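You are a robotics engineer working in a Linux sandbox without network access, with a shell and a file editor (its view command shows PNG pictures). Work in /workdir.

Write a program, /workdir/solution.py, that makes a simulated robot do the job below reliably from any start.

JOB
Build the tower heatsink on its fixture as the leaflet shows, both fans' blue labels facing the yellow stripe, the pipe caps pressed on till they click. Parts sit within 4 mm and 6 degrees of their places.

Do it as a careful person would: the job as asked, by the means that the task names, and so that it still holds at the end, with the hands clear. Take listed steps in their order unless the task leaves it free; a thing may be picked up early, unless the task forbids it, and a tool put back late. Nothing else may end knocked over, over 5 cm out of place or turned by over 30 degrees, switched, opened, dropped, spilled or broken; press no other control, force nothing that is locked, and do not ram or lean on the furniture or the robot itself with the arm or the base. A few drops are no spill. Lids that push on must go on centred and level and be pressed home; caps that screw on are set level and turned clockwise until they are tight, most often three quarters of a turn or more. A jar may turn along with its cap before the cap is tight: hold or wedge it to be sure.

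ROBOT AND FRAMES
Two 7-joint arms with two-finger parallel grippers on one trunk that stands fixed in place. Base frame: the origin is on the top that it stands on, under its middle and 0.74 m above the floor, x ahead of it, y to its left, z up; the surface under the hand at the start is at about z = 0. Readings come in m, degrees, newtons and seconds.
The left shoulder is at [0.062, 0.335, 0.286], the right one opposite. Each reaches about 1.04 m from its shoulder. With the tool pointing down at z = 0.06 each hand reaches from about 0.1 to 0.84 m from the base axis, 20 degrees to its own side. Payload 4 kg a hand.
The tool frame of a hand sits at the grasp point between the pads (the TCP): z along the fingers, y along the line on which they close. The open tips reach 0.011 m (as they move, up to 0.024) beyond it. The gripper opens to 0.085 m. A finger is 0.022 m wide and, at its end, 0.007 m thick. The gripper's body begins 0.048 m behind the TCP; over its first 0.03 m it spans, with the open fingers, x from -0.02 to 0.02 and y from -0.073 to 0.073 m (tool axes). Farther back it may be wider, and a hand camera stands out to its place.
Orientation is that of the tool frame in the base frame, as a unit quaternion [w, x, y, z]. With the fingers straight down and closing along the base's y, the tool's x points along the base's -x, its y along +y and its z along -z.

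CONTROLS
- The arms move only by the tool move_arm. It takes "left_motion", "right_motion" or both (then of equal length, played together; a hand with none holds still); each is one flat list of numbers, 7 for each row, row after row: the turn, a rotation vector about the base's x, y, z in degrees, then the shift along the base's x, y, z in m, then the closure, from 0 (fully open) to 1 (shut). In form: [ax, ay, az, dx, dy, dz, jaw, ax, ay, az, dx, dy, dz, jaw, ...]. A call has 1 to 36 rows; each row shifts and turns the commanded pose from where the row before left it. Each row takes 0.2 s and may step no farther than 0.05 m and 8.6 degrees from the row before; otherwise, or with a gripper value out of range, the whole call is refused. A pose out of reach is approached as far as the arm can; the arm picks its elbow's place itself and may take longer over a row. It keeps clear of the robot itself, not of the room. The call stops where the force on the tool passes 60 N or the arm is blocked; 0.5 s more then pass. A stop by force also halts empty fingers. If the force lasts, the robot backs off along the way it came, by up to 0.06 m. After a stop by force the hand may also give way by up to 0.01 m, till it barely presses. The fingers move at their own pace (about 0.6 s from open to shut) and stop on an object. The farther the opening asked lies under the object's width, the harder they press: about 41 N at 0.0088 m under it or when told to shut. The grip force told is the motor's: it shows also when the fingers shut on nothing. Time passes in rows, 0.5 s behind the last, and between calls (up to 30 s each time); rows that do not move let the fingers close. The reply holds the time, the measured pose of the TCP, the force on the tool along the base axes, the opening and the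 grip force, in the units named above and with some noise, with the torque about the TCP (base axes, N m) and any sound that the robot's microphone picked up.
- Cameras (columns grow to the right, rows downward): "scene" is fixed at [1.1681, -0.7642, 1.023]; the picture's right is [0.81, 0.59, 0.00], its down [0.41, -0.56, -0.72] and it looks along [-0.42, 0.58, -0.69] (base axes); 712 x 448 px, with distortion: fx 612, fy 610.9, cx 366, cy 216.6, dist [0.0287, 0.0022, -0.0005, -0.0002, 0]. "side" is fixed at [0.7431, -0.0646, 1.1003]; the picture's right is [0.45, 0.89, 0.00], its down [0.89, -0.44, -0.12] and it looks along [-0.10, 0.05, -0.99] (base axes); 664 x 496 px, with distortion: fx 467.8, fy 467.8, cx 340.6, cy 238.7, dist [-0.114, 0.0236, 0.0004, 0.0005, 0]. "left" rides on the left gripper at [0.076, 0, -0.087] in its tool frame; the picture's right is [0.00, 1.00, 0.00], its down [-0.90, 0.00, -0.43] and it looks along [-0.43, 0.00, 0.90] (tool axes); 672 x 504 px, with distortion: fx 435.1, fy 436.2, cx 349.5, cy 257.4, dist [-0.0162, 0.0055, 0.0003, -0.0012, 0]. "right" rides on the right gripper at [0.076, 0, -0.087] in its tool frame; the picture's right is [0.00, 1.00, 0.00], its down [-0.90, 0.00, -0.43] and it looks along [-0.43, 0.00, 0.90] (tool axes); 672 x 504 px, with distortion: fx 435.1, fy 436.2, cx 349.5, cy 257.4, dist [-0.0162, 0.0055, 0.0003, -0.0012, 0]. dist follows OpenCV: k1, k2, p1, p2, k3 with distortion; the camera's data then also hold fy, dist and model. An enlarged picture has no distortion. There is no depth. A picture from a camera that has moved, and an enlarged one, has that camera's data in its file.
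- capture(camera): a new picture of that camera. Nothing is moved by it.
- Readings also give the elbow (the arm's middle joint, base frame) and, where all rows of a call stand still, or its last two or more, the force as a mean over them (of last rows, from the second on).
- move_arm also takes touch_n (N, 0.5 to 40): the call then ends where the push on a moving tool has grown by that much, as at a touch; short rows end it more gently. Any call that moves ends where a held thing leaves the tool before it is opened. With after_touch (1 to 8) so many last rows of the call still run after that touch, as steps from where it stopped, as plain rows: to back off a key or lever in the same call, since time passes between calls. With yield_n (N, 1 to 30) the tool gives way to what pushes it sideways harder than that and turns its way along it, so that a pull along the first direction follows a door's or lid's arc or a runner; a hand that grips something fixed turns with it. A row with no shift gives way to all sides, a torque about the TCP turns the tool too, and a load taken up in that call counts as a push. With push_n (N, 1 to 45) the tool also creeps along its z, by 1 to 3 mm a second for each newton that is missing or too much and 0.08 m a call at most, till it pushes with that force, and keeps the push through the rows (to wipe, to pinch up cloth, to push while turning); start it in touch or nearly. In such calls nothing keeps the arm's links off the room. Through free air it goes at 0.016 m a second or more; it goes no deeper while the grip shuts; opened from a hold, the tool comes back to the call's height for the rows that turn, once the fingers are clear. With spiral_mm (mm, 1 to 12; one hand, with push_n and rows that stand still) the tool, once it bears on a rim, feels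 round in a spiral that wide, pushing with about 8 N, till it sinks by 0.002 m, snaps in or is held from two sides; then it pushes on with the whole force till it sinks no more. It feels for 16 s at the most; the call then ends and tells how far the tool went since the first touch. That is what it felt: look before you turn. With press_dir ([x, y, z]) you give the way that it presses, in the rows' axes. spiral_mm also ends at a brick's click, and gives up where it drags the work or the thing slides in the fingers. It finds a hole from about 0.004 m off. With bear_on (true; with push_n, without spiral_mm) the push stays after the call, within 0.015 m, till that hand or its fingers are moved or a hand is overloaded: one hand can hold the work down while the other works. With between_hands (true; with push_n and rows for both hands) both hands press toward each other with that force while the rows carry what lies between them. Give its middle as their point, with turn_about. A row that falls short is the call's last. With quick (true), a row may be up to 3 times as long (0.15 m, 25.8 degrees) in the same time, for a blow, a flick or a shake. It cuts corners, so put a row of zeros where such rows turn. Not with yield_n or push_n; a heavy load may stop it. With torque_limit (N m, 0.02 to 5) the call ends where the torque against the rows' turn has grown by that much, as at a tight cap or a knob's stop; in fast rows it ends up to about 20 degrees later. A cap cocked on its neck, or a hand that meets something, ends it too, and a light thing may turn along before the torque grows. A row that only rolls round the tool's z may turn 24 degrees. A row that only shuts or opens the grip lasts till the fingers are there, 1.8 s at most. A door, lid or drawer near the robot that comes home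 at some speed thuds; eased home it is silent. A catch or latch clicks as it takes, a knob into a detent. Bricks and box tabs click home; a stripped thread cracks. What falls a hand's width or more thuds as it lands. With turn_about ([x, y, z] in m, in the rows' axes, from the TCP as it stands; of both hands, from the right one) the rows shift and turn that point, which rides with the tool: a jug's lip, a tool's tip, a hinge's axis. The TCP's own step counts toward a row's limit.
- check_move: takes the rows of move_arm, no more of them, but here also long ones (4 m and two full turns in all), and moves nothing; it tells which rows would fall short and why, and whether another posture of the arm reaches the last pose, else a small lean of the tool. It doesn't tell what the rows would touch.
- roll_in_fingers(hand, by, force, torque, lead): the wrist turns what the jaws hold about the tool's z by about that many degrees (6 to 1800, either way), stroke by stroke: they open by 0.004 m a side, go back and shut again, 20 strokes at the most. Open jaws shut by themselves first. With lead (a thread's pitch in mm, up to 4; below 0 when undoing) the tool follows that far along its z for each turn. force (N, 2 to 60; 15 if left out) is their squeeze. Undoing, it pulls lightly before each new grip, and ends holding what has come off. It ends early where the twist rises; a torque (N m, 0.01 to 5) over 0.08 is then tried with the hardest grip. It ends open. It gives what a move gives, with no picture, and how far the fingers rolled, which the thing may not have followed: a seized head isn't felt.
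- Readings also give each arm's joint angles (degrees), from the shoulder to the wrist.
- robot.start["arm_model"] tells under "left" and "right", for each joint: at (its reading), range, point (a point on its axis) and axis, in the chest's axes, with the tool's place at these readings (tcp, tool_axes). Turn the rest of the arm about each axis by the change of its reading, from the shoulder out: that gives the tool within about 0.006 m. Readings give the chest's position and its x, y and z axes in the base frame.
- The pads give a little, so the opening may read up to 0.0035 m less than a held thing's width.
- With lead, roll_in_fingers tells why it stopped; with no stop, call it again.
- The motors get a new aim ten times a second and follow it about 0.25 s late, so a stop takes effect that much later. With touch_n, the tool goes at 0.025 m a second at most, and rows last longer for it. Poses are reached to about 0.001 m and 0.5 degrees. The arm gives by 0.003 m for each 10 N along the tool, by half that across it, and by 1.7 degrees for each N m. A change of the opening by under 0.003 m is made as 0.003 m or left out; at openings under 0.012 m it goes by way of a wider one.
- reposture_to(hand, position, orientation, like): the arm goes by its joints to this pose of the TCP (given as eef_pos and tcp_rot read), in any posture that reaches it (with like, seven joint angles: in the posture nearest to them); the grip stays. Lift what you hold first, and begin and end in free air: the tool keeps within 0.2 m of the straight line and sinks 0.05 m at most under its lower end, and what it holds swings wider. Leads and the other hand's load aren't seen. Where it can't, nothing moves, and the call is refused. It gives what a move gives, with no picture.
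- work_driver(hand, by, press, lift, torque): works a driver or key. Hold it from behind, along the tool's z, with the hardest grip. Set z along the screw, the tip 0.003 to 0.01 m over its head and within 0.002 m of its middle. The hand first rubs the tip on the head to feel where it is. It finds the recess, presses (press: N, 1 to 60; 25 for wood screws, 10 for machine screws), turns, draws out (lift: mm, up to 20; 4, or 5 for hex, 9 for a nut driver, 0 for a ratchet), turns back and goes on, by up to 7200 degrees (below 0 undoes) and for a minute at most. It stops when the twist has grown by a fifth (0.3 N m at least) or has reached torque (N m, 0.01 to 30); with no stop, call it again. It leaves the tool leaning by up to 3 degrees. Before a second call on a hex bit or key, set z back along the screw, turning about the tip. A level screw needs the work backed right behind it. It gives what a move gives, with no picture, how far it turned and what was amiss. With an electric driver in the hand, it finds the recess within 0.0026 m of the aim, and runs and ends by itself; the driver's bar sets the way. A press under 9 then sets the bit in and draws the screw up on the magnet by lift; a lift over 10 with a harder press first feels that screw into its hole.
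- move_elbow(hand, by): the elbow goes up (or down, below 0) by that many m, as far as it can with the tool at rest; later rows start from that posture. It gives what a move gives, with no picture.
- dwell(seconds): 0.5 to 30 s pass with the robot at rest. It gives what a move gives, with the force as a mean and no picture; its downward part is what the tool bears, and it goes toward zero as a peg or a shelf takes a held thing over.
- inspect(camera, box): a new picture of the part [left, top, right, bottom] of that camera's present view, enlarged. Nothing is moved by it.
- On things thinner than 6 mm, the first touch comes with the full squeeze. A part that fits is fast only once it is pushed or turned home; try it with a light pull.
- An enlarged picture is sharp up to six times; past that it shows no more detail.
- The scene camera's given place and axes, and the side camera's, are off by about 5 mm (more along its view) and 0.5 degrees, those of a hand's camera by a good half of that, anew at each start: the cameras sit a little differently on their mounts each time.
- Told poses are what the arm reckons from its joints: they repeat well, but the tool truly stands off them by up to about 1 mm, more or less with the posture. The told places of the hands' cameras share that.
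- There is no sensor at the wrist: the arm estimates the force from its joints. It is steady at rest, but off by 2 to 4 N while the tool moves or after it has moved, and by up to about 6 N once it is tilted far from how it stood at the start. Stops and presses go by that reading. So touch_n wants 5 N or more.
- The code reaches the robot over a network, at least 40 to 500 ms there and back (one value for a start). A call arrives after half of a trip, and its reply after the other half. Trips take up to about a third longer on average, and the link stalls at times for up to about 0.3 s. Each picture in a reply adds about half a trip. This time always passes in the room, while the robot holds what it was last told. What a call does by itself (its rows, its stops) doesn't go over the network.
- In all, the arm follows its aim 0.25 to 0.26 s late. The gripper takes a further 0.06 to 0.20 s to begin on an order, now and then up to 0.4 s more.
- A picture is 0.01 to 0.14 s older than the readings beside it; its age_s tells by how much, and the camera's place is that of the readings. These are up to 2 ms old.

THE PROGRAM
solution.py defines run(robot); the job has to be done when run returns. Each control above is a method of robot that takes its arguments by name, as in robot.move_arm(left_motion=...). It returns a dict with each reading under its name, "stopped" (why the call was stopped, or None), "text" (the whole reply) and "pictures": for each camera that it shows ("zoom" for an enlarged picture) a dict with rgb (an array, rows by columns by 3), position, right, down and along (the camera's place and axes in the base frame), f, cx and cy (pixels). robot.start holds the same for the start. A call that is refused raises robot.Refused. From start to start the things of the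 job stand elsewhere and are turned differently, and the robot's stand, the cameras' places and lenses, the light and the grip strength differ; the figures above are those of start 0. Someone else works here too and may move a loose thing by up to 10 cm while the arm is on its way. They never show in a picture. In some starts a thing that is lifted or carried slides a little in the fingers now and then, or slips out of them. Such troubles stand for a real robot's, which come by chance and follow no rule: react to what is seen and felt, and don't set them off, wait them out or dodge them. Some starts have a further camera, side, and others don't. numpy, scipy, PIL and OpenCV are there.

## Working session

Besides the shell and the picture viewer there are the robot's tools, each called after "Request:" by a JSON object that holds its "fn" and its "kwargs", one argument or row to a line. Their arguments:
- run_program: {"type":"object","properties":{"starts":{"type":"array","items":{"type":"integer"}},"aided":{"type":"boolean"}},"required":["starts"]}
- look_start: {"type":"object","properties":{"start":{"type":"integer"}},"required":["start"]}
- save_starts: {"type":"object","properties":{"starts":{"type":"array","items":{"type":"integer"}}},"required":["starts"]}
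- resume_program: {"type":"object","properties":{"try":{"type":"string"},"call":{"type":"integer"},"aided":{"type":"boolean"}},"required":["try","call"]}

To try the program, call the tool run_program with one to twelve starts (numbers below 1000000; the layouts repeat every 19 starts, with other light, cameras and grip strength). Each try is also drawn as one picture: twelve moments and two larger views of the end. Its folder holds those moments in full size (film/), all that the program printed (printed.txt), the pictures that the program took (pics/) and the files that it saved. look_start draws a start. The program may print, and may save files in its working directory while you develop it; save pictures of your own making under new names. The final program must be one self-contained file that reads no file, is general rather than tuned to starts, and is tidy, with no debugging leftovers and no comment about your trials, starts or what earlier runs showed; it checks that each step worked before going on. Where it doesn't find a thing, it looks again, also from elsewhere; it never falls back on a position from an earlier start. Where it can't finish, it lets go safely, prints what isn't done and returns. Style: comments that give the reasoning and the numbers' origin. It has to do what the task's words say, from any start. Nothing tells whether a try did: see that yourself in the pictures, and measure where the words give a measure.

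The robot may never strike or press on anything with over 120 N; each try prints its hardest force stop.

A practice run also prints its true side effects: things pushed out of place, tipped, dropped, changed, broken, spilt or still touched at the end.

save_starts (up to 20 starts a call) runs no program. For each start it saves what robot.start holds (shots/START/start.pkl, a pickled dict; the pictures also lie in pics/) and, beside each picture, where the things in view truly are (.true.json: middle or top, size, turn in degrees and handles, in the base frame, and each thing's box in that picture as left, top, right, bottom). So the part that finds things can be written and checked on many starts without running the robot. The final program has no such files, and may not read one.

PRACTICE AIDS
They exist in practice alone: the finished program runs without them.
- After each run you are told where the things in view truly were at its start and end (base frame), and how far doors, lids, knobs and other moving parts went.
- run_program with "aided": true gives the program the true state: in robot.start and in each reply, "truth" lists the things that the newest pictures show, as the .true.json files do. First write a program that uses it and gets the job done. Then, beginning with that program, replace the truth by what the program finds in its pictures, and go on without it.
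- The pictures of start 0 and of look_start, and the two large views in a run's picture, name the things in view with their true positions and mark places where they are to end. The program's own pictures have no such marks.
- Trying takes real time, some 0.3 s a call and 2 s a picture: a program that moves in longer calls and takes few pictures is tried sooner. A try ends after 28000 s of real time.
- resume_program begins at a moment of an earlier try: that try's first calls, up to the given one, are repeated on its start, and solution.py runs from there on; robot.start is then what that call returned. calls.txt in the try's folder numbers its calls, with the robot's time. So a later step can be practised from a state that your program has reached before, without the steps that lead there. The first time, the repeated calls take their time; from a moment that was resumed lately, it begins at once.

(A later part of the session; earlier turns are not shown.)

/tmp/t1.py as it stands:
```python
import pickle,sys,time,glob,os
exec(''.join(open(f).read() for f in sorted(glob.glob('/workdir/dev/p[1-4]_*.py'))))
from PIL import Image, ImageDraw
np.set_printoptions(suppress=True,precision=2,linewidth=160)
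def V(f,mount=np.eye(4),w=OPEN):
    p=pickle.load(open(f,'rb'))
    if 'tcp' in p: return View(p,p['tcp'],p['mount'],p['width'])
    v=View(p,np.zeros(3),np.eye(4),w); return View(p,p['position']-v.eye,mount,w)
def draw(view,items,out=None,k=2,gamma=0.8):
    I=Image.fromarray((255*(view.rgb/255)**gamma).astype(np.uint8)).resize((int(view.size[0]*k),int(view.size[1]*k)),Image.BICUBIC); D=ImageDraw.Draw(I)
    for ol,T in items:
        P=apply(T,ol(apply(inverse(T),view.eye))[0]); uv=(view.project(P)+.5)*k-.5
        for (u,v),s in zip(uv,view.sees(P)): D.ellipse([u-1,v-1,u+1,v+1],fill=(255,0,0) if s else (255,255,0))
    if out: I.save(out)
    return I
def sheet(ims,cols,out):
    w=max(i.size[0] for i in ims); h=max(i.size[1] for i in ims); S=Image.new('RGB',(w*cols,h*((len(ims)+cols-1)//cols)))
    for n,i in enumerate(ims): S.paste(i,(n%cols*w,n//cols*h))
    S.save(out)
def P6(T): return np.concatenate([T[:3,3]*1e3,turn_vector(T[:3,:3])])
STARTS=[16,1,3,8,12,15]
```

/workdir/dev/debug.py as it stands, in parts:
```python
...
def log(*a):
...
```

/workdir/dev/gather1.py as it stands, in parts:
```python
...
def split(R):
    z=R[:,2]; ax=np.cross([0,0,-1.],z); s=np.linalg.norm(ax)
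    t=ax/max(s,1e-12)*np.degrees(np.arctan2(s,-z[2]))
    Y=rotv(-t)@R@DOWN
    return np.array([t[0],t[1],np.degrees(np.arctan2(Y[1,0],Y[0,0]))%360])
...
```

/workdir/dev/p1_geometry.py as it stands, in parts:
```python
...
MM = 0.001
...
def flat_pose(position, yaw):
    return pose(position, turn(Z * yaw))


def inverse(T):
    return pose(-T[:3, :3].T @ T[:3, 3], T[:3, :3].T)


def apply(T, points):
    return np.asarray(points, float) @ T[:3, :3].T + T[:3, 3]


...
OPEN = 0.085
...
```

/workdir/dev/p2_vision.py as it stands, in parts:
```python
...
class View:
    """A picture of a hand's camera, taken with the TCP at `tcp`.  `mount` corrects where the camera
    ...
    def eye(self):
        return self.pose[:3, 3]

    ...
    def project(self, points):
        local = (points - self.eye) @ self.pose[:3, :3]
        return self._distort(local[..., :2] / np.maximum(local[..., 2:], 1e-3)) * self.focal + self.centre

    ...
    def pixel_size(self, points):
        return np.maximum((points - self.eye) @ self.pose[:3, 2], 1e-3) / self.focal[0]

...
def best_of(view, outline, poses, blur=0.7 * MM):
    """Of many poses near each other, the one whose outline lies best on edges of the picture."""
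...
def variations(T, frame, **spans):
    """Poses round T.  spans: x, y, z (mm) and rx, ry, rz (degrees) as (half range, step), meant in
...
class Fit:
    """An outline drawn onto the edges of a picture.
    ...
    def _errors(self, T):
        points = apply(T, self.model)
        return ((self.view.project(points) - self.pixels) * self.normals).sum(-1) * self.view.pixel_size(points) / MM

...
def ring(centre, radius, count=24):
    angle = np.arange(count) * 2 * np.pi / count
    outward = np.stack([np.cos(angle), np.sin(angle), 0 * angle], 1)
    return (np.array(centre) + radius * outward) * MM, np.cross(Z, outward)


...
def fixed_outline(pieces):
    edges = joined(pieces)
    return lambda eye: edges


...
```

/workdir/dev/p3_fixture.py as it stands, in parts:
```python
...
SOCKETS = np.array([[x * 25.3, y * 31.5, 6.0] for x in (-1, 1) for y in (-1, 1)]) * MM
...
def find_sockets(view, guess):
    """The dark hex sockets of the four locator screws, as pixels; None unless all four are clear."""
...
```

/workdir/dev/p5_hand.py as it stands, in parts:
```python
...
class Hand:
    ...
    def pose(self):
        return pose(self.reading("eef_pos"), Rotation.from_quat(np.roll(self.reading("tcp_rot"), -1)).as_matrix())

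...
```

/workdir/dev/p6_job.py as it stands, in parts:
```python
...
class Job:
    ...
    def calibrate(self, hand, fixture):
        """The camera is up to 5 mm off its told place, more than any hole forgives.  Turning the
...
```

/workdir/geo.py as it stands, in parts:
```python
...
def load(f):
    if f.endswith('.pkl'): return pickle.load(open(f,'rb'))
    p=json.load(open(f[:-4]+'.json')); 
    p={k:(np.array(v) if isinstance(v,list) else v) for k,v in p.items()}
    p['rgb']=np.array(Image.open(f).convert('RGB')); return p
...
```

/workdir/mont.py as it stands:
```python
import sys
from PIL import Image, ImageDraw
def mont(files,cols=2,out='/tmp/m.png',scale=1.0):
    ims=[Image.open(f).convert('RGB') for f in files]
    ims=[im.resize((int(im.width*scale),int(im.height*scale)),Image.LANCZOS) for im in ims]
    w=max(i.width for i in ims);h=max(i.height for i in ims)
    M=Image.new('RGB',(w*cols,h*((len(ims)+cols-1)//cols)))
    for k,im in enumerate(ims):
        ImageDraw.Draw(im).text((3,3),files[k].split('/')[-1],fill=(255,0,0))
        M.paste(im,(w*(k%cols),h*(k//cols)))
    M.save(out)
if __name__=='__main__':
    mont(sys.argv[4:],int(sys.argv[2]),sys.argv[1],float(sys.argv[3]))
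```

View /tmp/m.png

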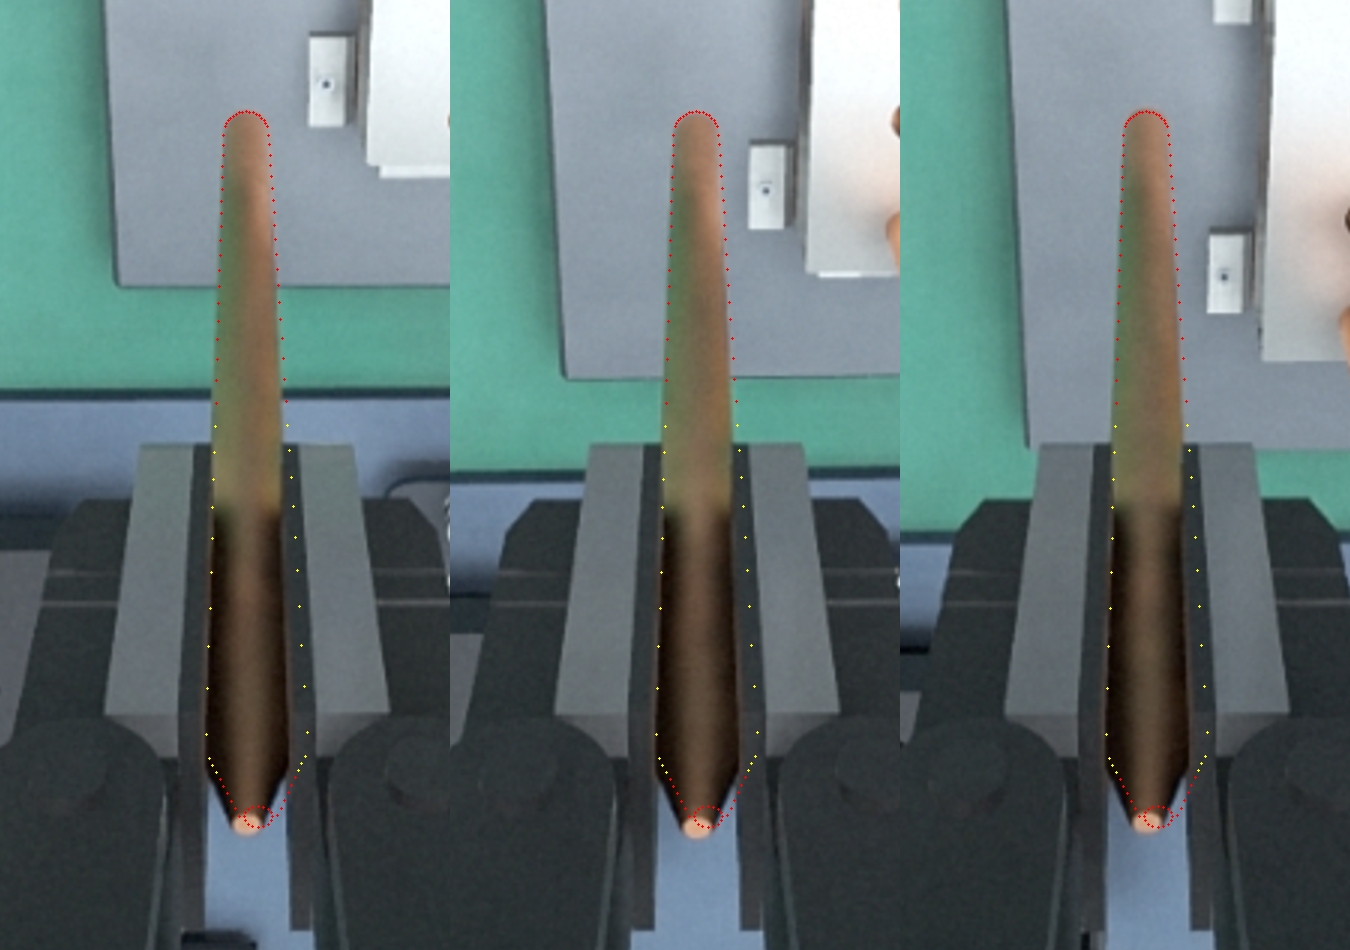

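```bash
cd /workdir; cat > /tmp/t9.py <<'E'
exec(open('/tmp/t1.py').read())
ims=[]
for n in (54,56,57,70,71,66):
    v=V(f'/workdir/runs/014_start2/v0{n}.pkl')
    ims.append(draw(v,[],k=0.8))
sheet(ims,3,'/tmp/m.png')
E
python3 /tmp/t9.py; ls shots/0 shots/0/pics | head -30; python3 -c "
import json,glob
d=json.load(open(glob.glob('/workdir/shots/0/pics/*scene*.true.json')[0]))
for t in (d if isinstance(d,list) else d['things']): print(json.dumps(t)[:330])
"
```

```text
shots/0:
pics
start.pkl

shots/0/pics:
000_left.json
000_left.png
000_left.true.json
000_right.json
000_right.png
000_right.true.json
000_scene.json
000_scene.png
000_scene.true.json
000_side.json
000_side.png
000_side.true.json
{"name": "base block", "centre": [0.635, -0.195, 0.018], "size": [0.084, 0.038, 0.024], "yaw": 90.0, "tilt": 0, "foot_top_z": [0.006, 0.03], "box": [299, 283, 340, 325]}
{"name": "spring bracket", "centre": [0.56, -0.195, 0.021], "size": [0.128, 0.038, 0.014], "yaw": 90.0, "tilt": 0, "foot_top_z": [0.014, 0.028], "box": [266, 265, 316, 311]}
{"name": "fan cradle", "centre": [0.445, -0.19, 0.021], "size": [0.104, 0.104, 0.03], "yaw": 90.0, "tilt": 0, "foot_top_z": [0.006, 0.036], "box": [220, 234, 287, 286]}
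{"name": "tower fan", "centre": [0.634, 0.378, 0.046], "size": [0.08, 0.025, 0.08], "yaw": 91.0, "tilt": 0, "foot_top_z": [0.006, 0.086], "box": [447, 131, 474, 174]}
{"name": "tower fan", "centre": [0.549, 0.377, 0.046], "size": [0.08, 0.025, 0.08], "yaw": 91.0, "tilt": 0, "foot_top_z": [0.006, 0.086], "box": [419, 121, 445, 161]}
{"name": "fin pack", "centre": [0.648, 0.219, 0.013], "size": [0.104, 0.044, 0.014], "yaw": 91.0, "tilt": 0, "foot_top_z": [0.006, 0.02], "box": [412, 181, 450, 216]}
{"name": "fin pack", "centre": [0.574, 0.217, 0.013], "size": [0.104, 0.044, 0.014], "yaw": 91.0, "tilt": 0, "foot_top_z": [0.006, 0.02], "box": [387, 170, 424, 203]}
{"name": "fin pack", "centre": [0.5, 0.216, 0.013], "size": [0.104, 0.044, 0.014], "yaw": 91.0, "tilt": 0, "foot_top_z": [0.006, 0.02], "box": [362, 160, 399, 192]}
{"name": "fin pack", "centre": [0.426, 0.215, 0.013], "size": [0.104, 0.044, 0.014], "yaw": 91.0, "tilt": 0, "foot_top_z": [0.006, 0.02], "box": [339, 150, 376, 181]}
{"name": "fin pack", "centre": [0.449, 0.375, 0.013], "size": [0.104, 0.044, 0.014], "yaw": 91.0, "tilt": 0, "foot_top_z": [0.006, 0.02], "box": [383, 124, 417, 152]}
{"name": "top cover", "centre": [0.46, -0.35, 0.015], "size": [0.104, 0.104, 0.018], "yaw": 90.0, "tilt": 0, "foot_top_z": [0.006, 0.024], "box": [167, 286, 240, 344]}
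{"name": "short heat pipe", "centre": [0.57, -0.41, 0.082], "size": [0.008, 0.008, 0.152], "yaw": 90.0, "tilt": 0, "foot_top_z": [0.006, 0.158], "box": [206, 316, 222, 360]}
{"name": "short heat pipe", "centre": [0.57, -0.37, 0.082], "size": [0.008, 0.008, 0.152], "yaw": 90.0, "tilt": 0, "foot_top_z": [0.006, 0.158], "box": [222, 301, 238, 346]}
{"name": "short heat pipe", "centre": [0.57, -0.33, 0.082], "size": [0.008, 0.008, 0.152], "yaw": 90.0, "tilt": 0, "foot_top_z": [0.006, 0.158], "box": [238, 287, 252, 332]}
{"name": "short heat pipe", "centre": [0.57, -0.29, 0.082], "size": [0.008, 0.008, 0.152], "yaw": 90.0, "tilt": 0, "foot_top_z": [0.006, 0.158], "box": [254, 273, 266, 318]}
{"name": "pipe cap", "centre": [0.635, -0.41, 0.017], "size": [0.016, 0.016, 0.021], "yaw": 90.0, "tilt": 0, "foot_top_z": [0.006, 0.027], "box": [241, 373, 251, 386]}
```

View /tmp/m.png

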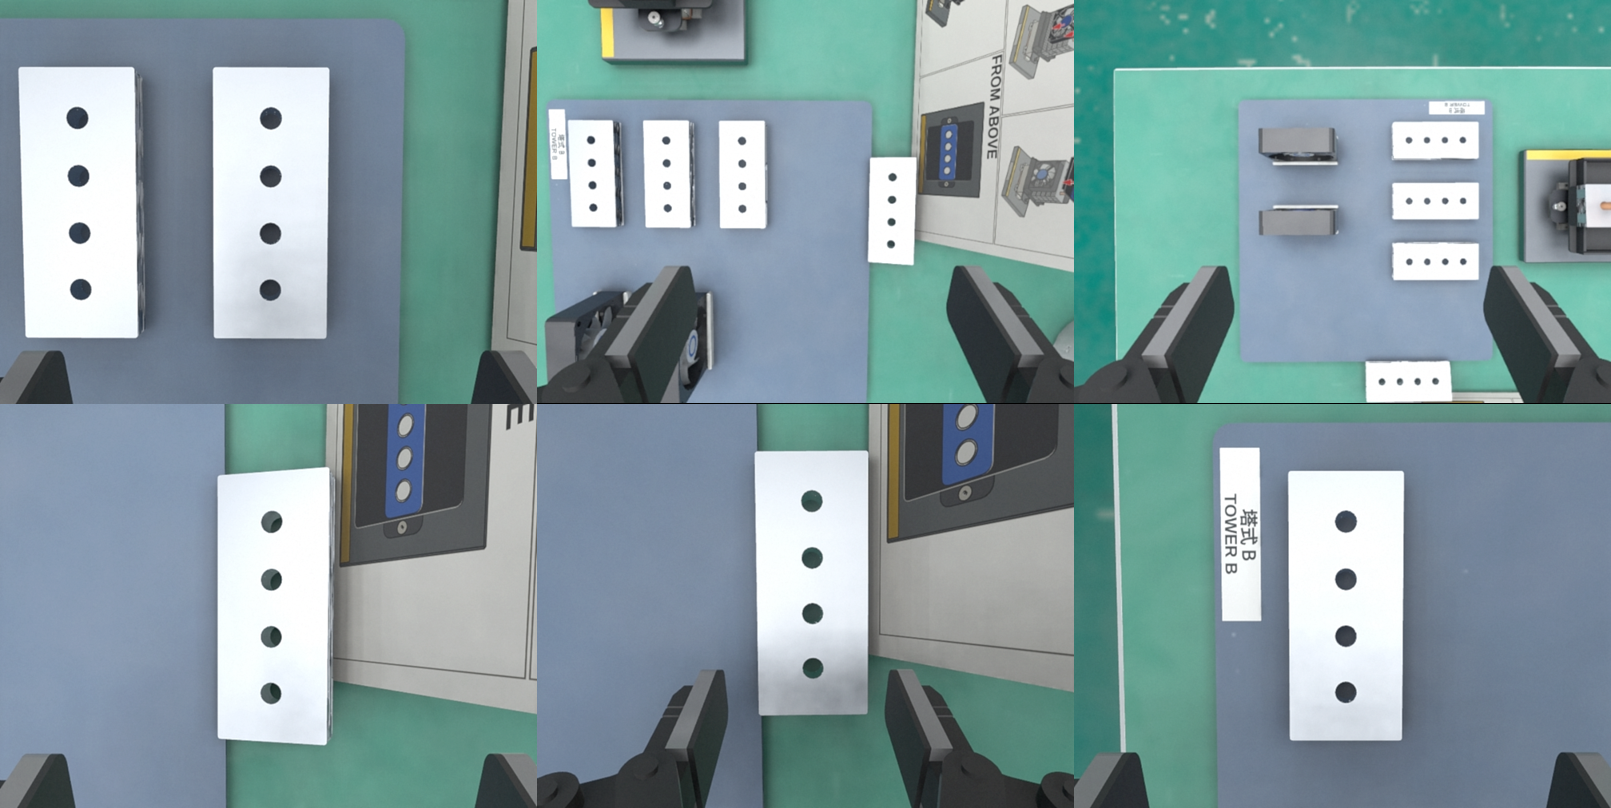

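```bash
cd /workdir; cat > /tmp/stats.py <<'E'
import sys,re,glob,numpy as np,collections
np.set_printoptions(suppress=True,precision=2,linewidth=200)
S=collections.defaultdict(list)
for f in sorted(sum([glob.glob(f'/workdir/runs/{r}_start*/log.txt') for r in sys.argv[1:]],[])):
    cur='';n=0
    for l in open(f):
        if l.startswith('----'): cur=l[5:].split(' [')[0]; cur+= ('-' if '[-35' in l else '+') if cur=='fan' else ''; n=0
        t=l.split(' ')[0]
        if t in('close','held','seated','survey'):
            m=re.search(r'q ([\d.]+)/([\d.]+)/([\d.]+)',l)
            if not m: continue
            v=[float(x) for x in re.search(r'\[(.*?)\]',l).group(1).split()]
            if t=='close': n+=1; t+=str(2-n%2)
            S[t,cur].append([float(x) for x in m.groups()]+v)
        if t=='seat': S['touch',cur].append([float(l.split()[2])]*9)
for k in sorted(S):
    a=np.array(S[k]); 
    if k[0]=='touch': print(k,len(a),np.percentile(a[:,0],[0,10,50,90,100])); continue
    print(k,len(a),'sup',np.percentile(a[:,0],[0,10,50]),'weak',np.percentile(a[:,1],[0,10,50]),*(['med',np.median(a[:,3:],0),'max',np.abs(a[:,3:]).max(0)] if k[0] in('held','seated') else []))
E
python3 /tmp/stats.py 014; grep -h '^cal' runs/014*/log.txt | awk '{printf "%s:%s ", $3, $NF}'
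```

```text
('close1', 'base block') 16 sup [0.07 0.3  1.  ] weak [0. 0. 1.]
('close1', 'fan cradle') 11 sup [0.82 0.83 0.98] weak [0.13 0.35 0.96]
('close1', 'fan+') 10 sup [0.69 0.72 0.89] weak [0.15 0.21 0.74]
('close1', 'fan-') 9 sup [0.7  0.75 0.85] weak [0.16 0.24 0.6 ]
('close1', 'fin pack') 54 sup [0.38 1.   1.  ] weak [0. 1. 1.]
('close1', 'heat pipe') 46 sup [0.21 0.83 0.92] weak [0.12 0.78 0.89]
('close1', 'spring bracket') 11 sup [0.7  0.87 0.9 ] weak [0.25 0.75 0.75]
('close1', 'top cover') 10 sup [1. 1. 1.] weak [1. 1. 1.]
('close2', 'base block') 14 sup [0.11 0.69 1.  ] weak [0.  0.3 1. ]
('close2', 'fan cradle') 11 sup [0.78 0.79 0.9 ] weak [0.   0.   0.93]
('close2', 'fan+') 10 sup [0.68 0.69 0.77] weak [0.19 0.24 0.45]
('close2', 'fan-') 9 sup [0.68 0.72 0.92] weak [0.25 0.25 0.88]
('close2', 'fin pack') 53 sup [0.24 0.92 1.  ] weak [0. 1. 1.]
('close2', 'heat pipe') 45 sup [0.15 0.9  0.95] weak [0.   0.88 1.  ]
('close2', 'spring bracket') 11 sup [0.63 0.89 0.92] weak [0.38 0.75 0.75]
('close2', 'top cover') 10 sup [1. 1. 1.] weak [1. 1. 1.]
('held', 'base block') 15 sup [0.6  0.61 0.99] weak [0.   0.12 0.95] med [ 0.1 -0.1 -0.1  0.   0.   0. ] max [0.5 0.7 1.4 0.1 2.3 0.5]
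('held', 'fan cradle') 10 sup [0.8  0.8  0.81] weak [0.   0.09 0.13] med [ 0.15 -0.1   0.1   0.   -0.15 -0.1 ] max [0.5 0.7 1.2 0.2 3.4 0.7]
('held', 'fan+') 9 sup [0.73 0.79 0.84] weak [0.5 0.5 0.8] med [-0.1  0.1  0.9  0.   0.2 -0.1] max [0.9 0.7 4.5 0.3 0.9 0.4]
('held', 'fan-') 9 sup [0.77 0.79 0.86] weak [0.38 0.45 0.88] med [-0.2  0.   1.   0.   0.1  0. ] max [0.4 0.6 2.1 0.1 0.7 0.4]
('held', 'fin pack') 49 sup [0.98 0.99 0.99] weak [0.94 1.   1.  ] med [ 0.2  0.   0.1  0.   0.  -0.1] max [1.  1.  0.9 0.2 0.3 0.7]
('held', 'heat pipe') 44 sup [0.59 0.92 0.97] weak [0.12 0.84 1.  ] med [ 0.  -0.2  0.2  0.  -0.1  0. ] max [ 0.1  1.  10.   0.4  1.4  0. ]
('held', 'spring bracket') 14 sup [0.82 0.88 0.91] weak [0.71 0.75 0.83] med [ 0.1  -0.15  0.   -0.1   0.05  0.2 ] max [0.7 0.6 1.  0.4 1.8 0.9]
('held', 'top cover') 9 sup [1. 1. 1.] weak [1. 1. 1.] med [-0.2 -0.1  0.2  0.   0.  -0.1] max [0.8 0.7 0.7 0.  0.1 0.4]
('seated', 'base block') 11 sup [0.98 0.99 1.  ] weak [1. 1. 1.] med [ 0.3  0.   0.  -0.1  0.   0. ] max [0.6 1.2 0.8 0.2 0.1 0.3]
('seated', 'fan cradle') 10 sup [0.76 0.77 0.81] weak [0.5  0.57 0.62] med [ 0.15  0.1   0.45 -0.1   0.    0.05] max [0.7 0.8 1.  0.2 0.2 0.4]
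('seated', 'fan+') 9 sup [0.72 0.76 0.86] weak [0.25 0.25 0.73] med [ 0.1 -0.3 -0.9  0.1 -0.1 -0.1] max [0.8 0.6 1.4 0.2 0.4 0.3]
('seated', 'fan-') 9 sup [0.34 0.34 0.39] weak [0. 0. 0.] med [-0.6 -0.3 -0.5  0.3 -0.2  0. ] max [3.7 1.5 7.4 0.8 0.8 0.6]
('seated', 'fin pack') 49 sup [0.73 0.76 0.79] weak [0.58 0.62 0.67] med [-0.5 -0.1 -0.4  0.  -0.2 -0.1] max [1.6 1.2 2.2 0.2 0.3 0.5]
('seated', 'heat pipe') 44 sup [0.45 0.79 0.89] weak [0.12 0.67 0.89] med [-0.1  0.3  0.   0.   0.   0. ] max [0.5 5.3 0.  0.  0.  0. ]
('seated', 'spring bracket') 10 sup [0.3  0.36 0.48] weak [0.   0.04 0.15] med [-0.05  0.45 -0.4   0.1   0.    0.  ] max [0.7 3.7 5.4 0.2 0.  0.4]
('seated', 'top cover') 9 sup [0.81 0.83 0.85] weak [0.67 0.67 0.71] med [-0.4  0.2 -0.2 -0.1 -0.1  0. ] max [1.6 0.5 2.3 0.2 0.2 0.3]
('survey', 'base block') 21 sup [0.66 0.67 0.77] weak [0.   0.   0.67]
('survey', 'fan cradle') 11 sup [0.9  0.9  0.95] weak [0.96 0.96 0.96]
('survey', 'fan+') 1 sup [0.67 0.67 0.67] weak [0.25 0.25 0.25]
('survey', 'fan-') 18 sup [0.66 0.7  0.86] weak [0.25 0.27 0.69]
('survey', 'fin pack') 62 sup [0.71 0.77 0.95] weak [0.   0.51 0.98]
('survey', 'heat pipe') 49 sup [0.23 0.53 0.97] weak [0.   0.34 1.  ]
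('survey', 'spring bracket') 13 sup [0.66 0.79 0.9 ] weak [0.12 0.52 0.75]
('survey', 'top cover') 10 sup [1. 1. 1.] weak [1. 1. 1.]
('touch', 'base block') 15 [-0.6  -0.36  0.1   5.9   6.2 ]
('touch', 'fan cradle') 10 [-0.5  -0.32  0.25  0.51  0.6 ]
('touch', 'fan+') 9 [-1.2  -1.12 -0.6  -0.36 -0.2 ]
('touch', 'fan-') 9 [-1.2  -0.88 -0.4   0.02  0.1 ]
('touch', 'fin pack') 49 [-2.1  -1.48  1.    1.5   1.8 ]
('touch', 'heat pipe') 44 [-1.6  -0.6  -0.25  0.2   9.7 ]
('touch', 'spring bracket') 14 [ -0.6   -0.27   0.   133.21 133.4 ]
('touch', 'top cover') 9 [-1.8  -1.8   0.8   1.12  1.2 ]
6:0.122 6:0.045 6:0.079 6:0.113 6:0.083 6:0.078 6:0.11 6:0.057 6:0.09 6:0.09 6:0.065 6:0.1 6:0.101 6:0.08 6:0.129 6:0.089 6:0.114 6:0.112 6:0.092 6:0.456 6:0.057 6:0.126 6:0.126 6:0.071 
```

```bash
cd /workdir; cat > /tmp/t9.py <<'E'
exec(open('/tmp/t1.py').read())
fx=flat_pose([0.4998,0.0002,0.0185],-0.1)
S=[];ims=[]
for n in range(8,14):
    v=V(f'/workdir/runs/014_start6/v{n:03d}.pkl'); p=find_sockets(v,fx); S.append((v,p))
m,f,e=calibrate(S,fx); print(P6(m),P6(f),e)
for v,p in S:
    P=apply(f,SOCKETS); print(np.round(((v.project(P)-p)*v.pixel_size(P)[:,None]/MM).ravel(),2))
    I=draw(v,[],k=0.8); D=ImageDraw.Draw(I)
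    for u,w in p*0.8: D.ellipse([u-6,w-6,u+6,w+6],outline=(255,0,0))
    ims.append(I)
sheet(ims,3,'/tmp/m.png')
E
python3 /tmp/t9.py
```

```text
[-1.2  -3.59  5.07  0.11  0.41  0.23] [500.14   0.95  18.24   0.     0.    -0.08] 0.455578070706545
[ 0.12 -0.05  0.08 -0.34  0.22  0.07  0.2  -0.2 ]
[-0.34 -0.15 -0.27 -0.16 -0.33  0.01 -0.21 -0.03]
[-0.07  0.05  0.09 -0.06 -0.05  0.03  0.04 -0.05]
[0.3  0.05 0.3  0.01 0.22 0.02 0.16 0.  ]
[-1.15 -0.15 -1.41  0.26 -1.44 -0.37 -1.74  0.14]
[0.22 0.24 0.3  0.18 0.18 0.2  0.18 0.17]
```

View /tmp/m.png

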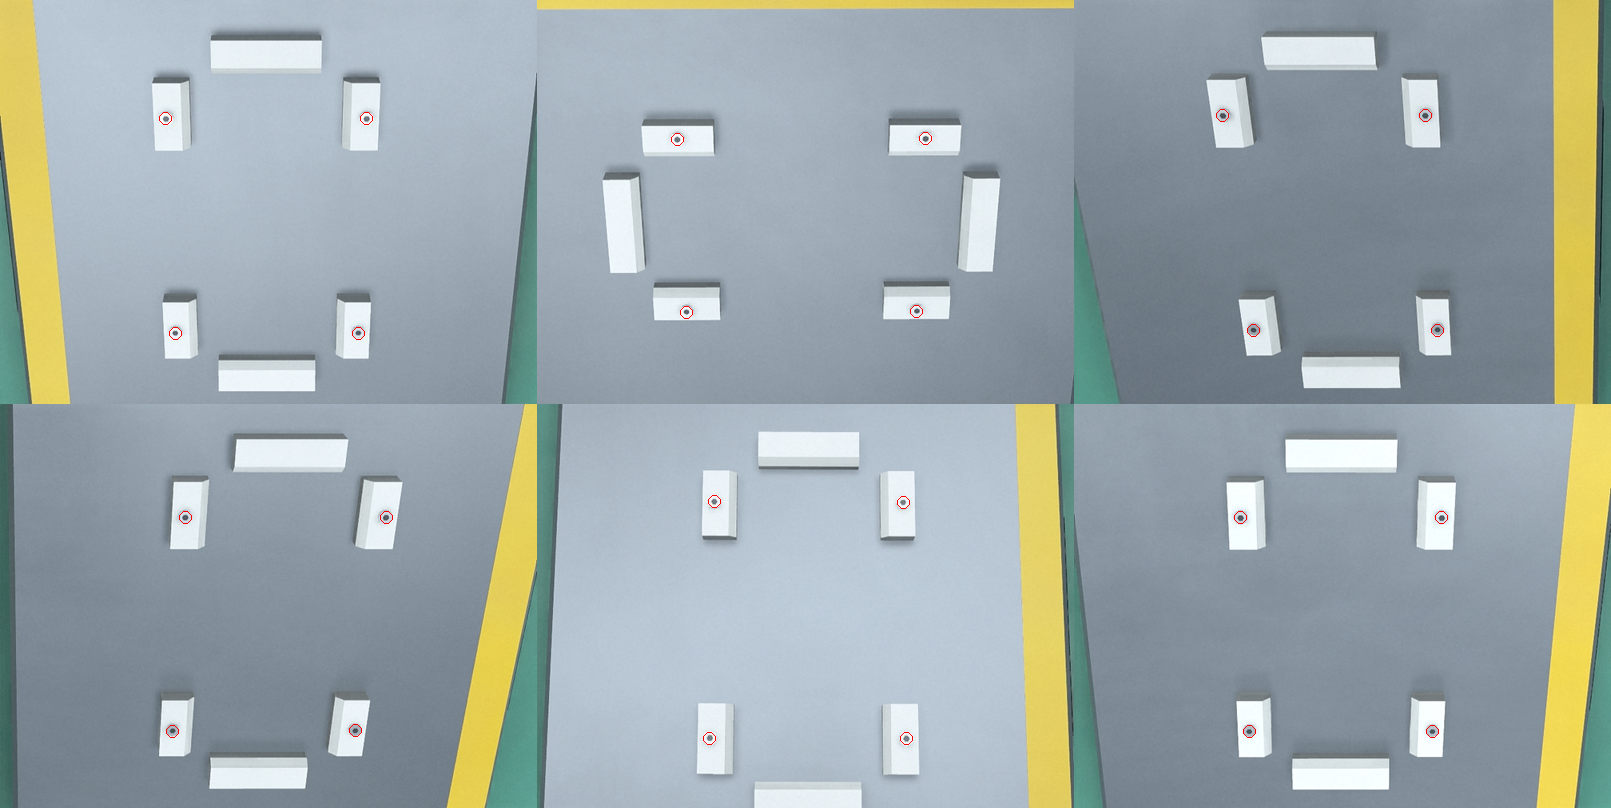

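```bash
cd /workdir; sed -n 1,24p runs/014_start6/log.txt | cut -c1-200; sed -n 1,40p runs/014_start6/calls.txt | cut -c1-100 | tail -22;  grep -h '^close base' runs/014*/log.txt | sort -k12 | awk '$0~/q 0\.[0-6]/'; grep -l 'close base.*q 0\.[0-6]' runs/014*/log.txt
```

```text
      mv l 1.4 [452.3  81.2 291. ] d [ 0.  -0.1  0. ] F [0.1 0.3 0.1] w 85.2 q [ 15  25 -27  81  11  77 138]  
      mv l 2.7 [452.3  81.1 349.5] d [ 0.  -0.1 -0.5] F [-1.3  1.6 -2.1] w 85.2 q [ 15  23 -27  72  10  87 139]  
      mv r 11.7 [ 372.5 -268.7  327.8] d [ 0.   0.  -0.1] F [-0.2 -0.1 -0.2] w 85.2 q [120 -32  73 103  30  88 130]  
      mv r 12.6 [ 372.7 -268.6  350.4] d [0.2 0.1 0.4] F [-0.4  1.4  1.4] w 85.2 q [119 -31  72  99  29  91 131]  
      mv l 23.8 [492.1   0.3 337.9] d [ 0.1  0.3 -0.7] F [-2.   0.9 -0.1] w 85.2 q [ 41  20 -10  82  25  63 -58]  
      mv l 30.6 [497.9  58.  201. ] d [-0.4  0.8 -0.3] F [-1.3  0.  -1.2] w 85.2 q [  34   33    4   82   -2   66 -120]  
      mv l 35.9 [550.9   4.3 200.8] d [-0.6  0.2 -0.5] F [-1.4  0.6 -0.3] w 85.2 q [ 26  44 -17  62  12  75 -41]  
      mv l 41.0 [558.1 -49.  200.5] d [-0.2  0.1 -0.8] F [-2.6  0.9 -0.5] w 85.2 q [ 25  53 -33  50  26  84  40]  
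      mv l 43.5 [437.8 -48.7 201.3] d [-0.5  0.4  0. ] F [-1.6  1.2 -0.6] w 85.2 q [ 25  40 -37  76  24  72  27]  
      mv l 46.6 [498.1  69.  197.1] d [-0.2  0.2 -0.4] F [ 0.3  0.  -0.6] w 85.2 q [-26  44 -59 100   4  40  68]  
      mv l 49.7 [497.8 -49.  200.7] d [-0.5  0.1 -0.6] F [-2.3 -1.2  0.1] w 85.2 q [ 25  46 -34  65  24  76  34]  
cal left 6 [ 3.  -2.1 -3.4 -0.   0.3 -0.1] [499.8   0.2  18.5   0.    0.   -0.1] 0.092
      mv l 51.8 [497.5 -49.  349.9] d [-0.3  0.  -0.1] F [-3.2 -0.1 -0.7] w 85.2 q [ 29  43 -35  41  23 101  39]  
      mv r 59.7 [499.8 -52.3 202. ] d [-0.   0.7  0.2] F [-0.2 -0.4  1.1] w 85.2 q [  38   34    9   80   -5   67 -118]  
      mv r 65.0 [552.3   0.7 201.4] d [-0.7  0.5 -0.4] F [ 0.3 -0.5  1.2] w 85.2 q [ 29  44 -11  61   8  75 -39]  
      mv r 70.3 [559.8  53.5 201.9] d [-0.   0.2  0.1] F [ 0.  -1.   0.4] w 85.2 q [ 27  52 -29  49  23  83  42]  
      mv r 72.8 [439.7  53.8 202. ] d [-0.1  0.5  0.2] F [-0.6 -1.   1.1] w 85.2 q [ 28  40 -32  74  21  71  30]  
      mv r 75.9 [499.5 -64.1 198. ] d [-0.3  0.4 -0. ] F [-2.9 -2.3  2.7] w 85.2 q [-23  42 -55 100  -1  40  72]  
      mv r 79.0 [499.7  53.6 201.6] d [-0.1  0.3 -0.2] F [-1.   1.2  1. ] w 85.2 q [ 27  45 -29  63  21  76  36]  
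cal right 6 [-1.2 -3.6  5.1  0.1  0.4  0.2] [500.1   0.9  18.2   0.    0.   -0.1] 0.456
---- base block [0, 0, 0] 79.0
      mv r 85.3 [ 472.1 -288.8  338.8] d [-0.1  0.3  0.2] F [-0.6  0.   2.4] w 85.2 q [  1  -2  -7 108   4  49 -10]  
survey base block [ 586.8 -194.9   30.     0.     0.     0.3] q 0.98/0.93/1.00
      mv r 93.1 [ 587.3 -194.8  143.5] d [0.5 0.1 0.1] F [-0.6  0.3  0.5] w 85.2 q [  2  42 -22  79  16  62  64]  
19 49.7 s move_arm
20 49.7 s inspect
21 51.8 s move_arm
22 54.5 s reposture_to
23 59.7 s move_arm
24 59.7 s inspect
25 65.0 s move_arm
26 65.0 s inspect
27 70.3 s move_arm
28 70.3 s inspect
29 72.8 s move_arm
30 72.8 s inspect
31 75.9 s move_arm
32 75.9 s inspect
33 79.0 s move_arm
34 79.0 s inspect
35 85.3 s move_arm
36 85.3 s capture
37 93.1 s move_arm
38 93.1 s inspect
39 94.8 s move_arm
40 94.9 s inspect
close base block [ 587.7 -242.9   30.     0.     0.     0.2] q 0.07/0.00/1.00 free z 30.1 #18
close base block [ 585.7 -245.4   30.     0.     0.    -1.3] q 0.11/0.00/1.00 free z 29.7 #16
close base block [ 560.2 -191.2   30.     0.     0.    -1.5] q 0.29/0.00/1.00 free z 28.6 #15
close base block [ 510.5 -240.6   30.     0.     0.     1.7] q 0.32/0.00/1.00 free z 30.2 #15
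close base block [ 593.1 -237.7   30.     0.     0.    -0. ] q 0.56/0.00/1.00 free z 30.1 #16
runs/014_start1/log.txt
runs/014_start13/log.txt
runs/014_start2/log.txt
runs/014_start7/log.txt
```

```bash
cd /workdir; cat > /tmp/t9.py <<'E'
exec(open('/tmp/t1.py').read())
for n in range(8,14):
    p=pickle.load(open(f'/workdir/runs/014_start6/v{n:03d}.pkl','rb')); v=View(p,p['tcp'],np.eye(4),OPEN)
    print(n,(np.array(p['position'])-v.eye)*1e3,apply(inverse(v.tool),p['position'])*1e3,p.get('age_s'))
print({k:v for k,v in p.items() if k!='rgb'})
D=[]
for f in glob.glob('/workdir/runs/014_start*/v*.pkl'):
    p=pickle.load(open(f,'rb')); v=View(p,p['tcp'],np.eye(4),OPEN); D.append(apply(inverse(v.tool),p['position'])*1e3)
D=np.array(D); m=np.median(D,0); e=np.linalg.norm(D-m,axis=1); print(m,np.percentile(e,[50,90,99,100]),len(e))
E
python3 /tmp/t9.py; for s in 1 2 7; do grep 'base block' runs/014_start$s/log.txt; done
```

```text
8 [-0.78 -0.46  0.11] [ 76.46   0.78 -87.6 ] 0.024
9 [-0.14 -0.09 -0.01] [ 75.86   0.09 -87.49] 0.033
10 [-0.93  0.15 -0.33] [ 76.15  -0.93 -87.17] 0.053
11 [-0.6   0.38 -0.35] [ 76.38  -0.59 -87.14] 0.047
12 [-0.72  0.66  0.3 ] [ 76.72  -0.72 -87.35] 0.042
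13 [-0.94  0.19 -0.15] [ 76.19  -0.94 -87.35] 0.038
{'position': array([0.5 , 0.13, 0.29]), 'right': array([ 1.,  0., -0.]), 'down': array([ 0.  , -0.9 ,  0.43]), 'along': array([-0.  , -0.43, -0.9 ]), 'f': 1370.7, 'cx': 335.5, 'cy': 250.9, 'age_s': 0.038, 'tcp': array([0.5 , 0.05, 0.2 ]), 'mount': array([[1., 0., 0., 0.],
       [0., 1., 0., 0.],
       [0., 0., 1., 0.],
       [0., 0., 0., 1.]]), 'width': 0.0852}
[ 76.52   0.05 -87.47] [1.18 2.01 2.34 2.63] 937
---- base block [0, 0, 0] 91.0
survey base block [ 510.8 -247.7   30.     0.     0.     0.2] q 0.68/0.00/1.00
close base block [ 510.5 -240.6   30.     0.     0.     1.7] q 0.32/0.00/1.00 free z 30.2 #15
survey base block [ 586.1 -245.4   30.     0.     0.     0.2] q 0.70/0.46/1.00
close base block [ 585.2 -244.4   30.     0.     0.     0.2] q 1.00/1.00/1.00 free z 30.3 #17
close base block [ 587.7 -242.9   30.     0.     0.     0.2] q 0.07/0.00/1.00 free z 30.1 #18
survey base block [ 602.6 -209.1   30.     0.     0.    -0. ] q 0.86/0.79/1.00
close base block [ 602.9 -208.    30.     0.     0.    -0.1] q 1.00/1.00/1.00 free z 30.5 #21
close base block [ 602.6 -208.    30.     0.     0.    -0.1] q 1.00/1.00/1.00 free z 30.2 #22
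held base block [ 0.  -0.7 -0.2 -0.1 -0.  -0.5] q 0.99/1.00/0.89 #23
seated base block [ 0.3 -0.2  0.2 -0.1 -0.  -0. ] q 0.98/1.00/1.00 #24
---- base block [0, 0, 0] 92.0
survey base block [ 584.7 -245.2   30.     0.     0.    -0.3] q 1.00/1.00/1.00
close base block [ 584.8 -244.3   30.     0.     0.     0. ] q 1.00/1.00/1.00 free z 29.4 #15
close base block [ 585.7 -245.4   30.     0.     0.    -1.3] q 0.11/0.00/1.00 free z 29.7 #16
survey base block [ 602.1 -219.1   30.     0.     0.    -1. ] q 0.98/1.00/1.00
close base block [ 601.3 -218.9   30.     0.     0.    -0.9] q 1.00/1.00/1.00 free z 29.6 #18
close base block [ 601.4 -218.7   30.     0.     0.    -0.9] q 1.00/1.00/1.00 free z 29.4 #19
held base block [-0.4 -0.3  1.1 -0.  -0.2  0. ] q 0.98/0.95/0.89 #20
seated base block [ 0.3 -0.6 -0.2 -0.1 -0.  -0.1] q 1.00/1.00/1.00 #21
---- base block [0, 0, 0] 87.4
survey base block [ 560.2 -197.    30.     0.     0.    -0.1] q 0.67/0.00/1.00
close base block [ 560.2 -191.2   30.     0.     0.    -1.5] q 0.29/0.00/1.00 free z 28.6 #15
survey base block [ 636.  -193.8   30.     0.     0.     0.2] q 0.66/0.54/1.00
close base block [ 635.4 -194.6   30.     0.     0.     0. ] q 1.00/1.00/1.00 free z 30.4 #19
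close base block [ 635.1 -194.9   30.     0.     0.     0. ] q 1.00/1.00/1.00 free z 29.9 #20
held base block [-0.2  0.2 -0.1  0.1 -0.2  0.1] q 0.99/0.95/0.89 #21
seated base block [-0.1  0.5  0.2 -0.   0.  -0.3] q 1.00/1.00/1.00 #22
```

```bash
cd /workdir; F=""; for s in 0 4 9; do for k in "spring bracket" "fan \[" ; do n=$(grep "^seated $k" runs/014_start$s/log.txt | head -1 | sed 's/.*#//'); F="$F $(ls runs/014_start$s/o$(printf %03d $n)_*)"; done; done; n=$(grep "^seated top" runs/014_start0/log.txt | head -1 | sed 's/.*#//'); F="$F $(ls runs/014_start0/o$(printf %03d $n)_*)";  n=$(grep "^close spring" runs/014_start6/log.txt | head -1 | sed 's/.*#//'); F="$F $(ls runs/014_start6/o$(printf %03d $n)_*)"; n=$(grep "^close fan \[" runs/014_start16/log.txt | head -1 | sed 's/.*#//'); F="$F $(ls runs/014_start16/o$(printf %03d $n)_*)"; python3 mont.py /tmp/m.png 3 0.8 $F
```

```text
(no output)
```

View /tmp/m.png

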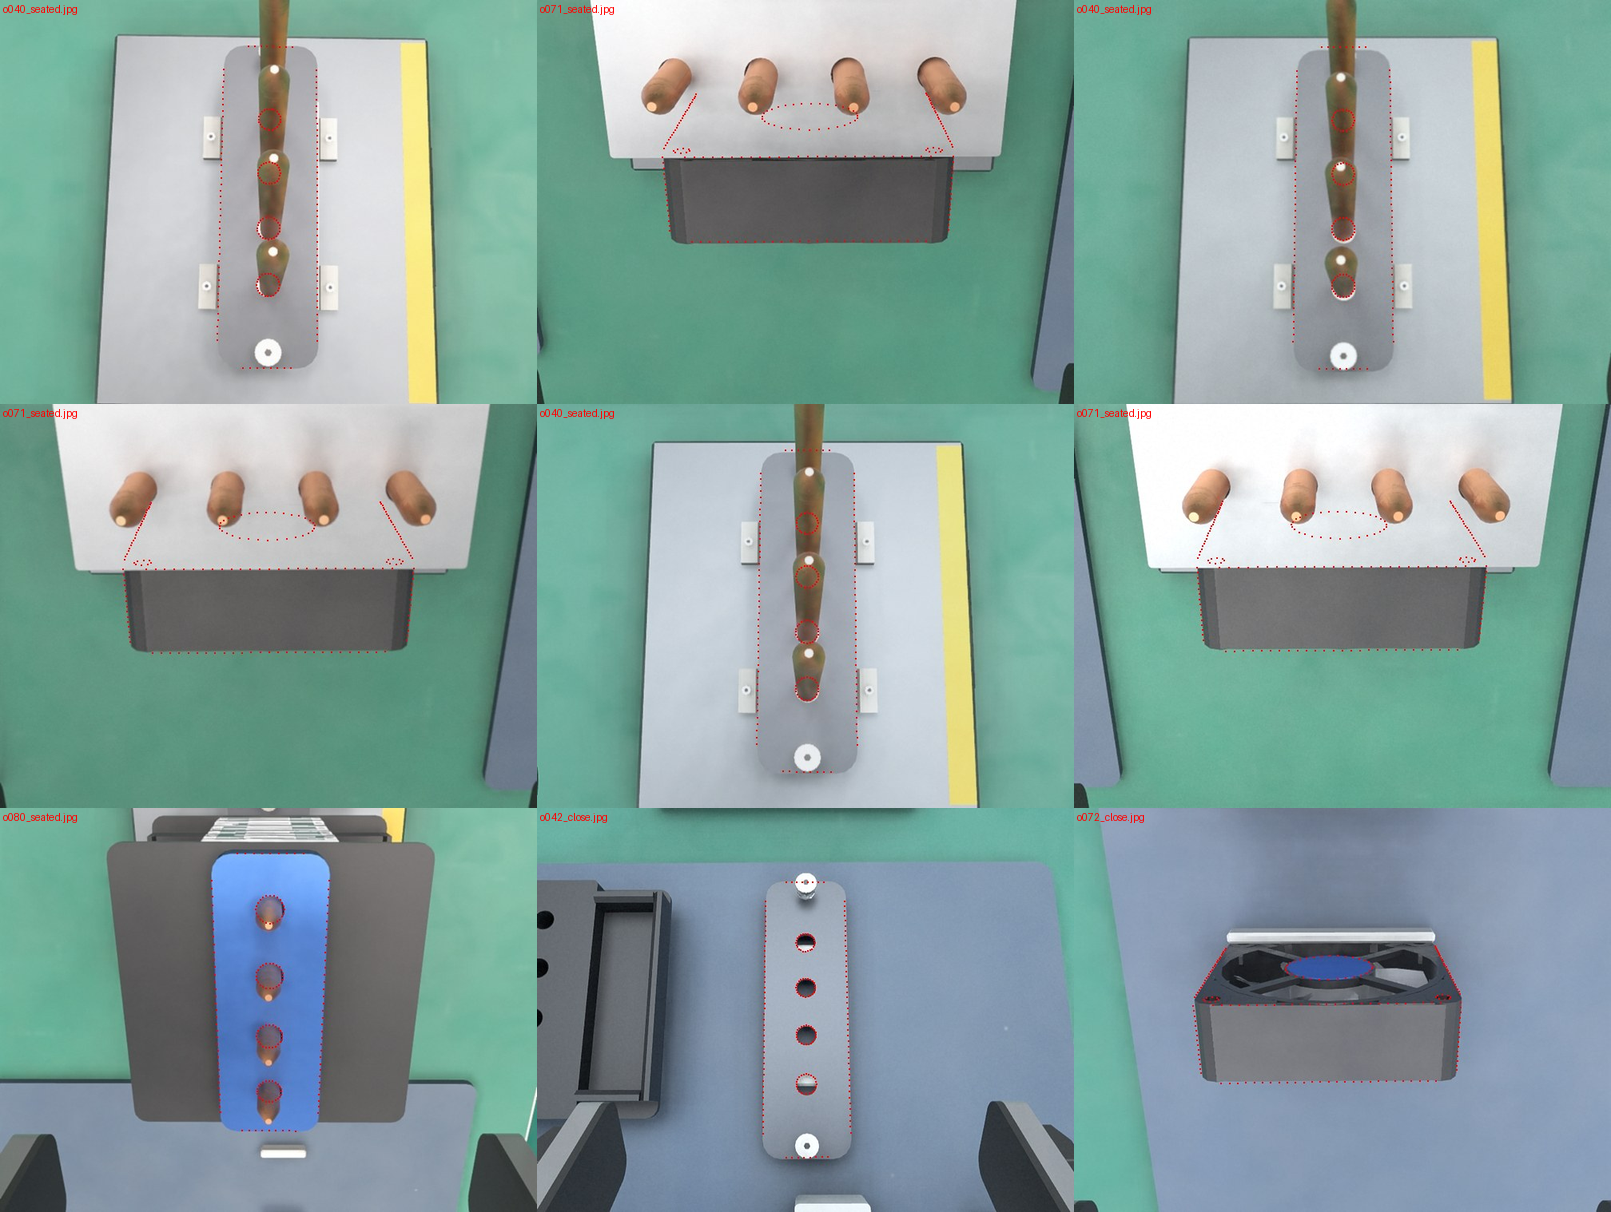

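```bash
cd /workdir; cat > /tmp/t9.py <<'E'
exec(open('/tmp/t1.py').read())
import re
for s in (0,4,9,10):
    L=[l for l in open(f'/workdir/runs/014_start{s}/log.txt') if l.startswith(('close spring','held spring'))][:2]
    vs=[V(f'/workdir/runs/014_start{s}/v{int(l.split("#")[1]):03d}.pkl') for l in L]
    a=[float(x) for x in re.search(r'\[(.*?)\]',L[0]).group(1).split()]; T=flat_pose(np.array(a[:3])*MM,a[5])
    for v in vs:
      for sg in(-1,1):
        best=[]
        for r in (4.4,4.7,5.0,5.3):
            ol=fixed_outline([tuple(x[:12] for x in ring([0,0,0],r)),tuple(x[12:] for x in ring([0,0,0],r))])
            g=T@pose([0,sg*0.057,0.011]); g=best_of(v,ol,variations(g,g,x=(2,.3),y=(5,.3)),0.3*MM)
            f=Fit(v,ol,g,[3,3,0,0,0,0],reaches=(0.7,0.4)); best.append((round(np.abs(f._errors(f.pose)).mean(),2) if f.support else 9,r,np.round(apply(inverse(T),f.pose[:3,3])*1e3,1).tolist()))
        print(s,sg,min(best))
E
python3 /tmp/t9.py
```

```text
0 -1 (np.float64(0.09), 4.7, [-0.2, -58.1, 11.0])
0 1 (np.float64(0.1), 4.7, [0.1, 58.0, 11.0])
0 -1 (np.float64(0.11), 4.7, [-0.4, -58.1, 11.0])
0 1 (np.float64(0.06), 4.7, [-0.4, 57.8, 11.0])
4 -1 (np.float64(0.06), 4.7, [0.1, -58.1, 11.0])
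4 1 (np.float64(0.08), 4.7, [-0.1, 57.8, 11.0])
4 -1 (np.float64(0.07), 4.7, [0.3, -57.9, 11.0])
4 1 (np.float64(0.06), 4.7, [0.2, 57.8, 11.0])
9 -1 (np.float64(0.08), 4.7, [0.0, -57.9, 11.0])
9 1 (np.float64(0.07), 4.7, [0.1, 57.7, 11.0])
9 -1 (np.float64(0.06), 4.7, [-0.1, -58.0, 11.0])
9 1 (np.float64(0.02), 4.7, [-0.0, 57.2, 11.0])
10 -1 (np.float64(0.12), 4.7, [0.0, -57.8, 11.0])
10 1 (np.float64(0.13), 4.7, [0.0, 58.0, 11.0])
10 -1 (np.float64(0.08), 4.7, [0.2, -58.1, 11.0])
10 1 (np.float64(0.06), 4.7, [0.2, 57.6, 11.0])
```

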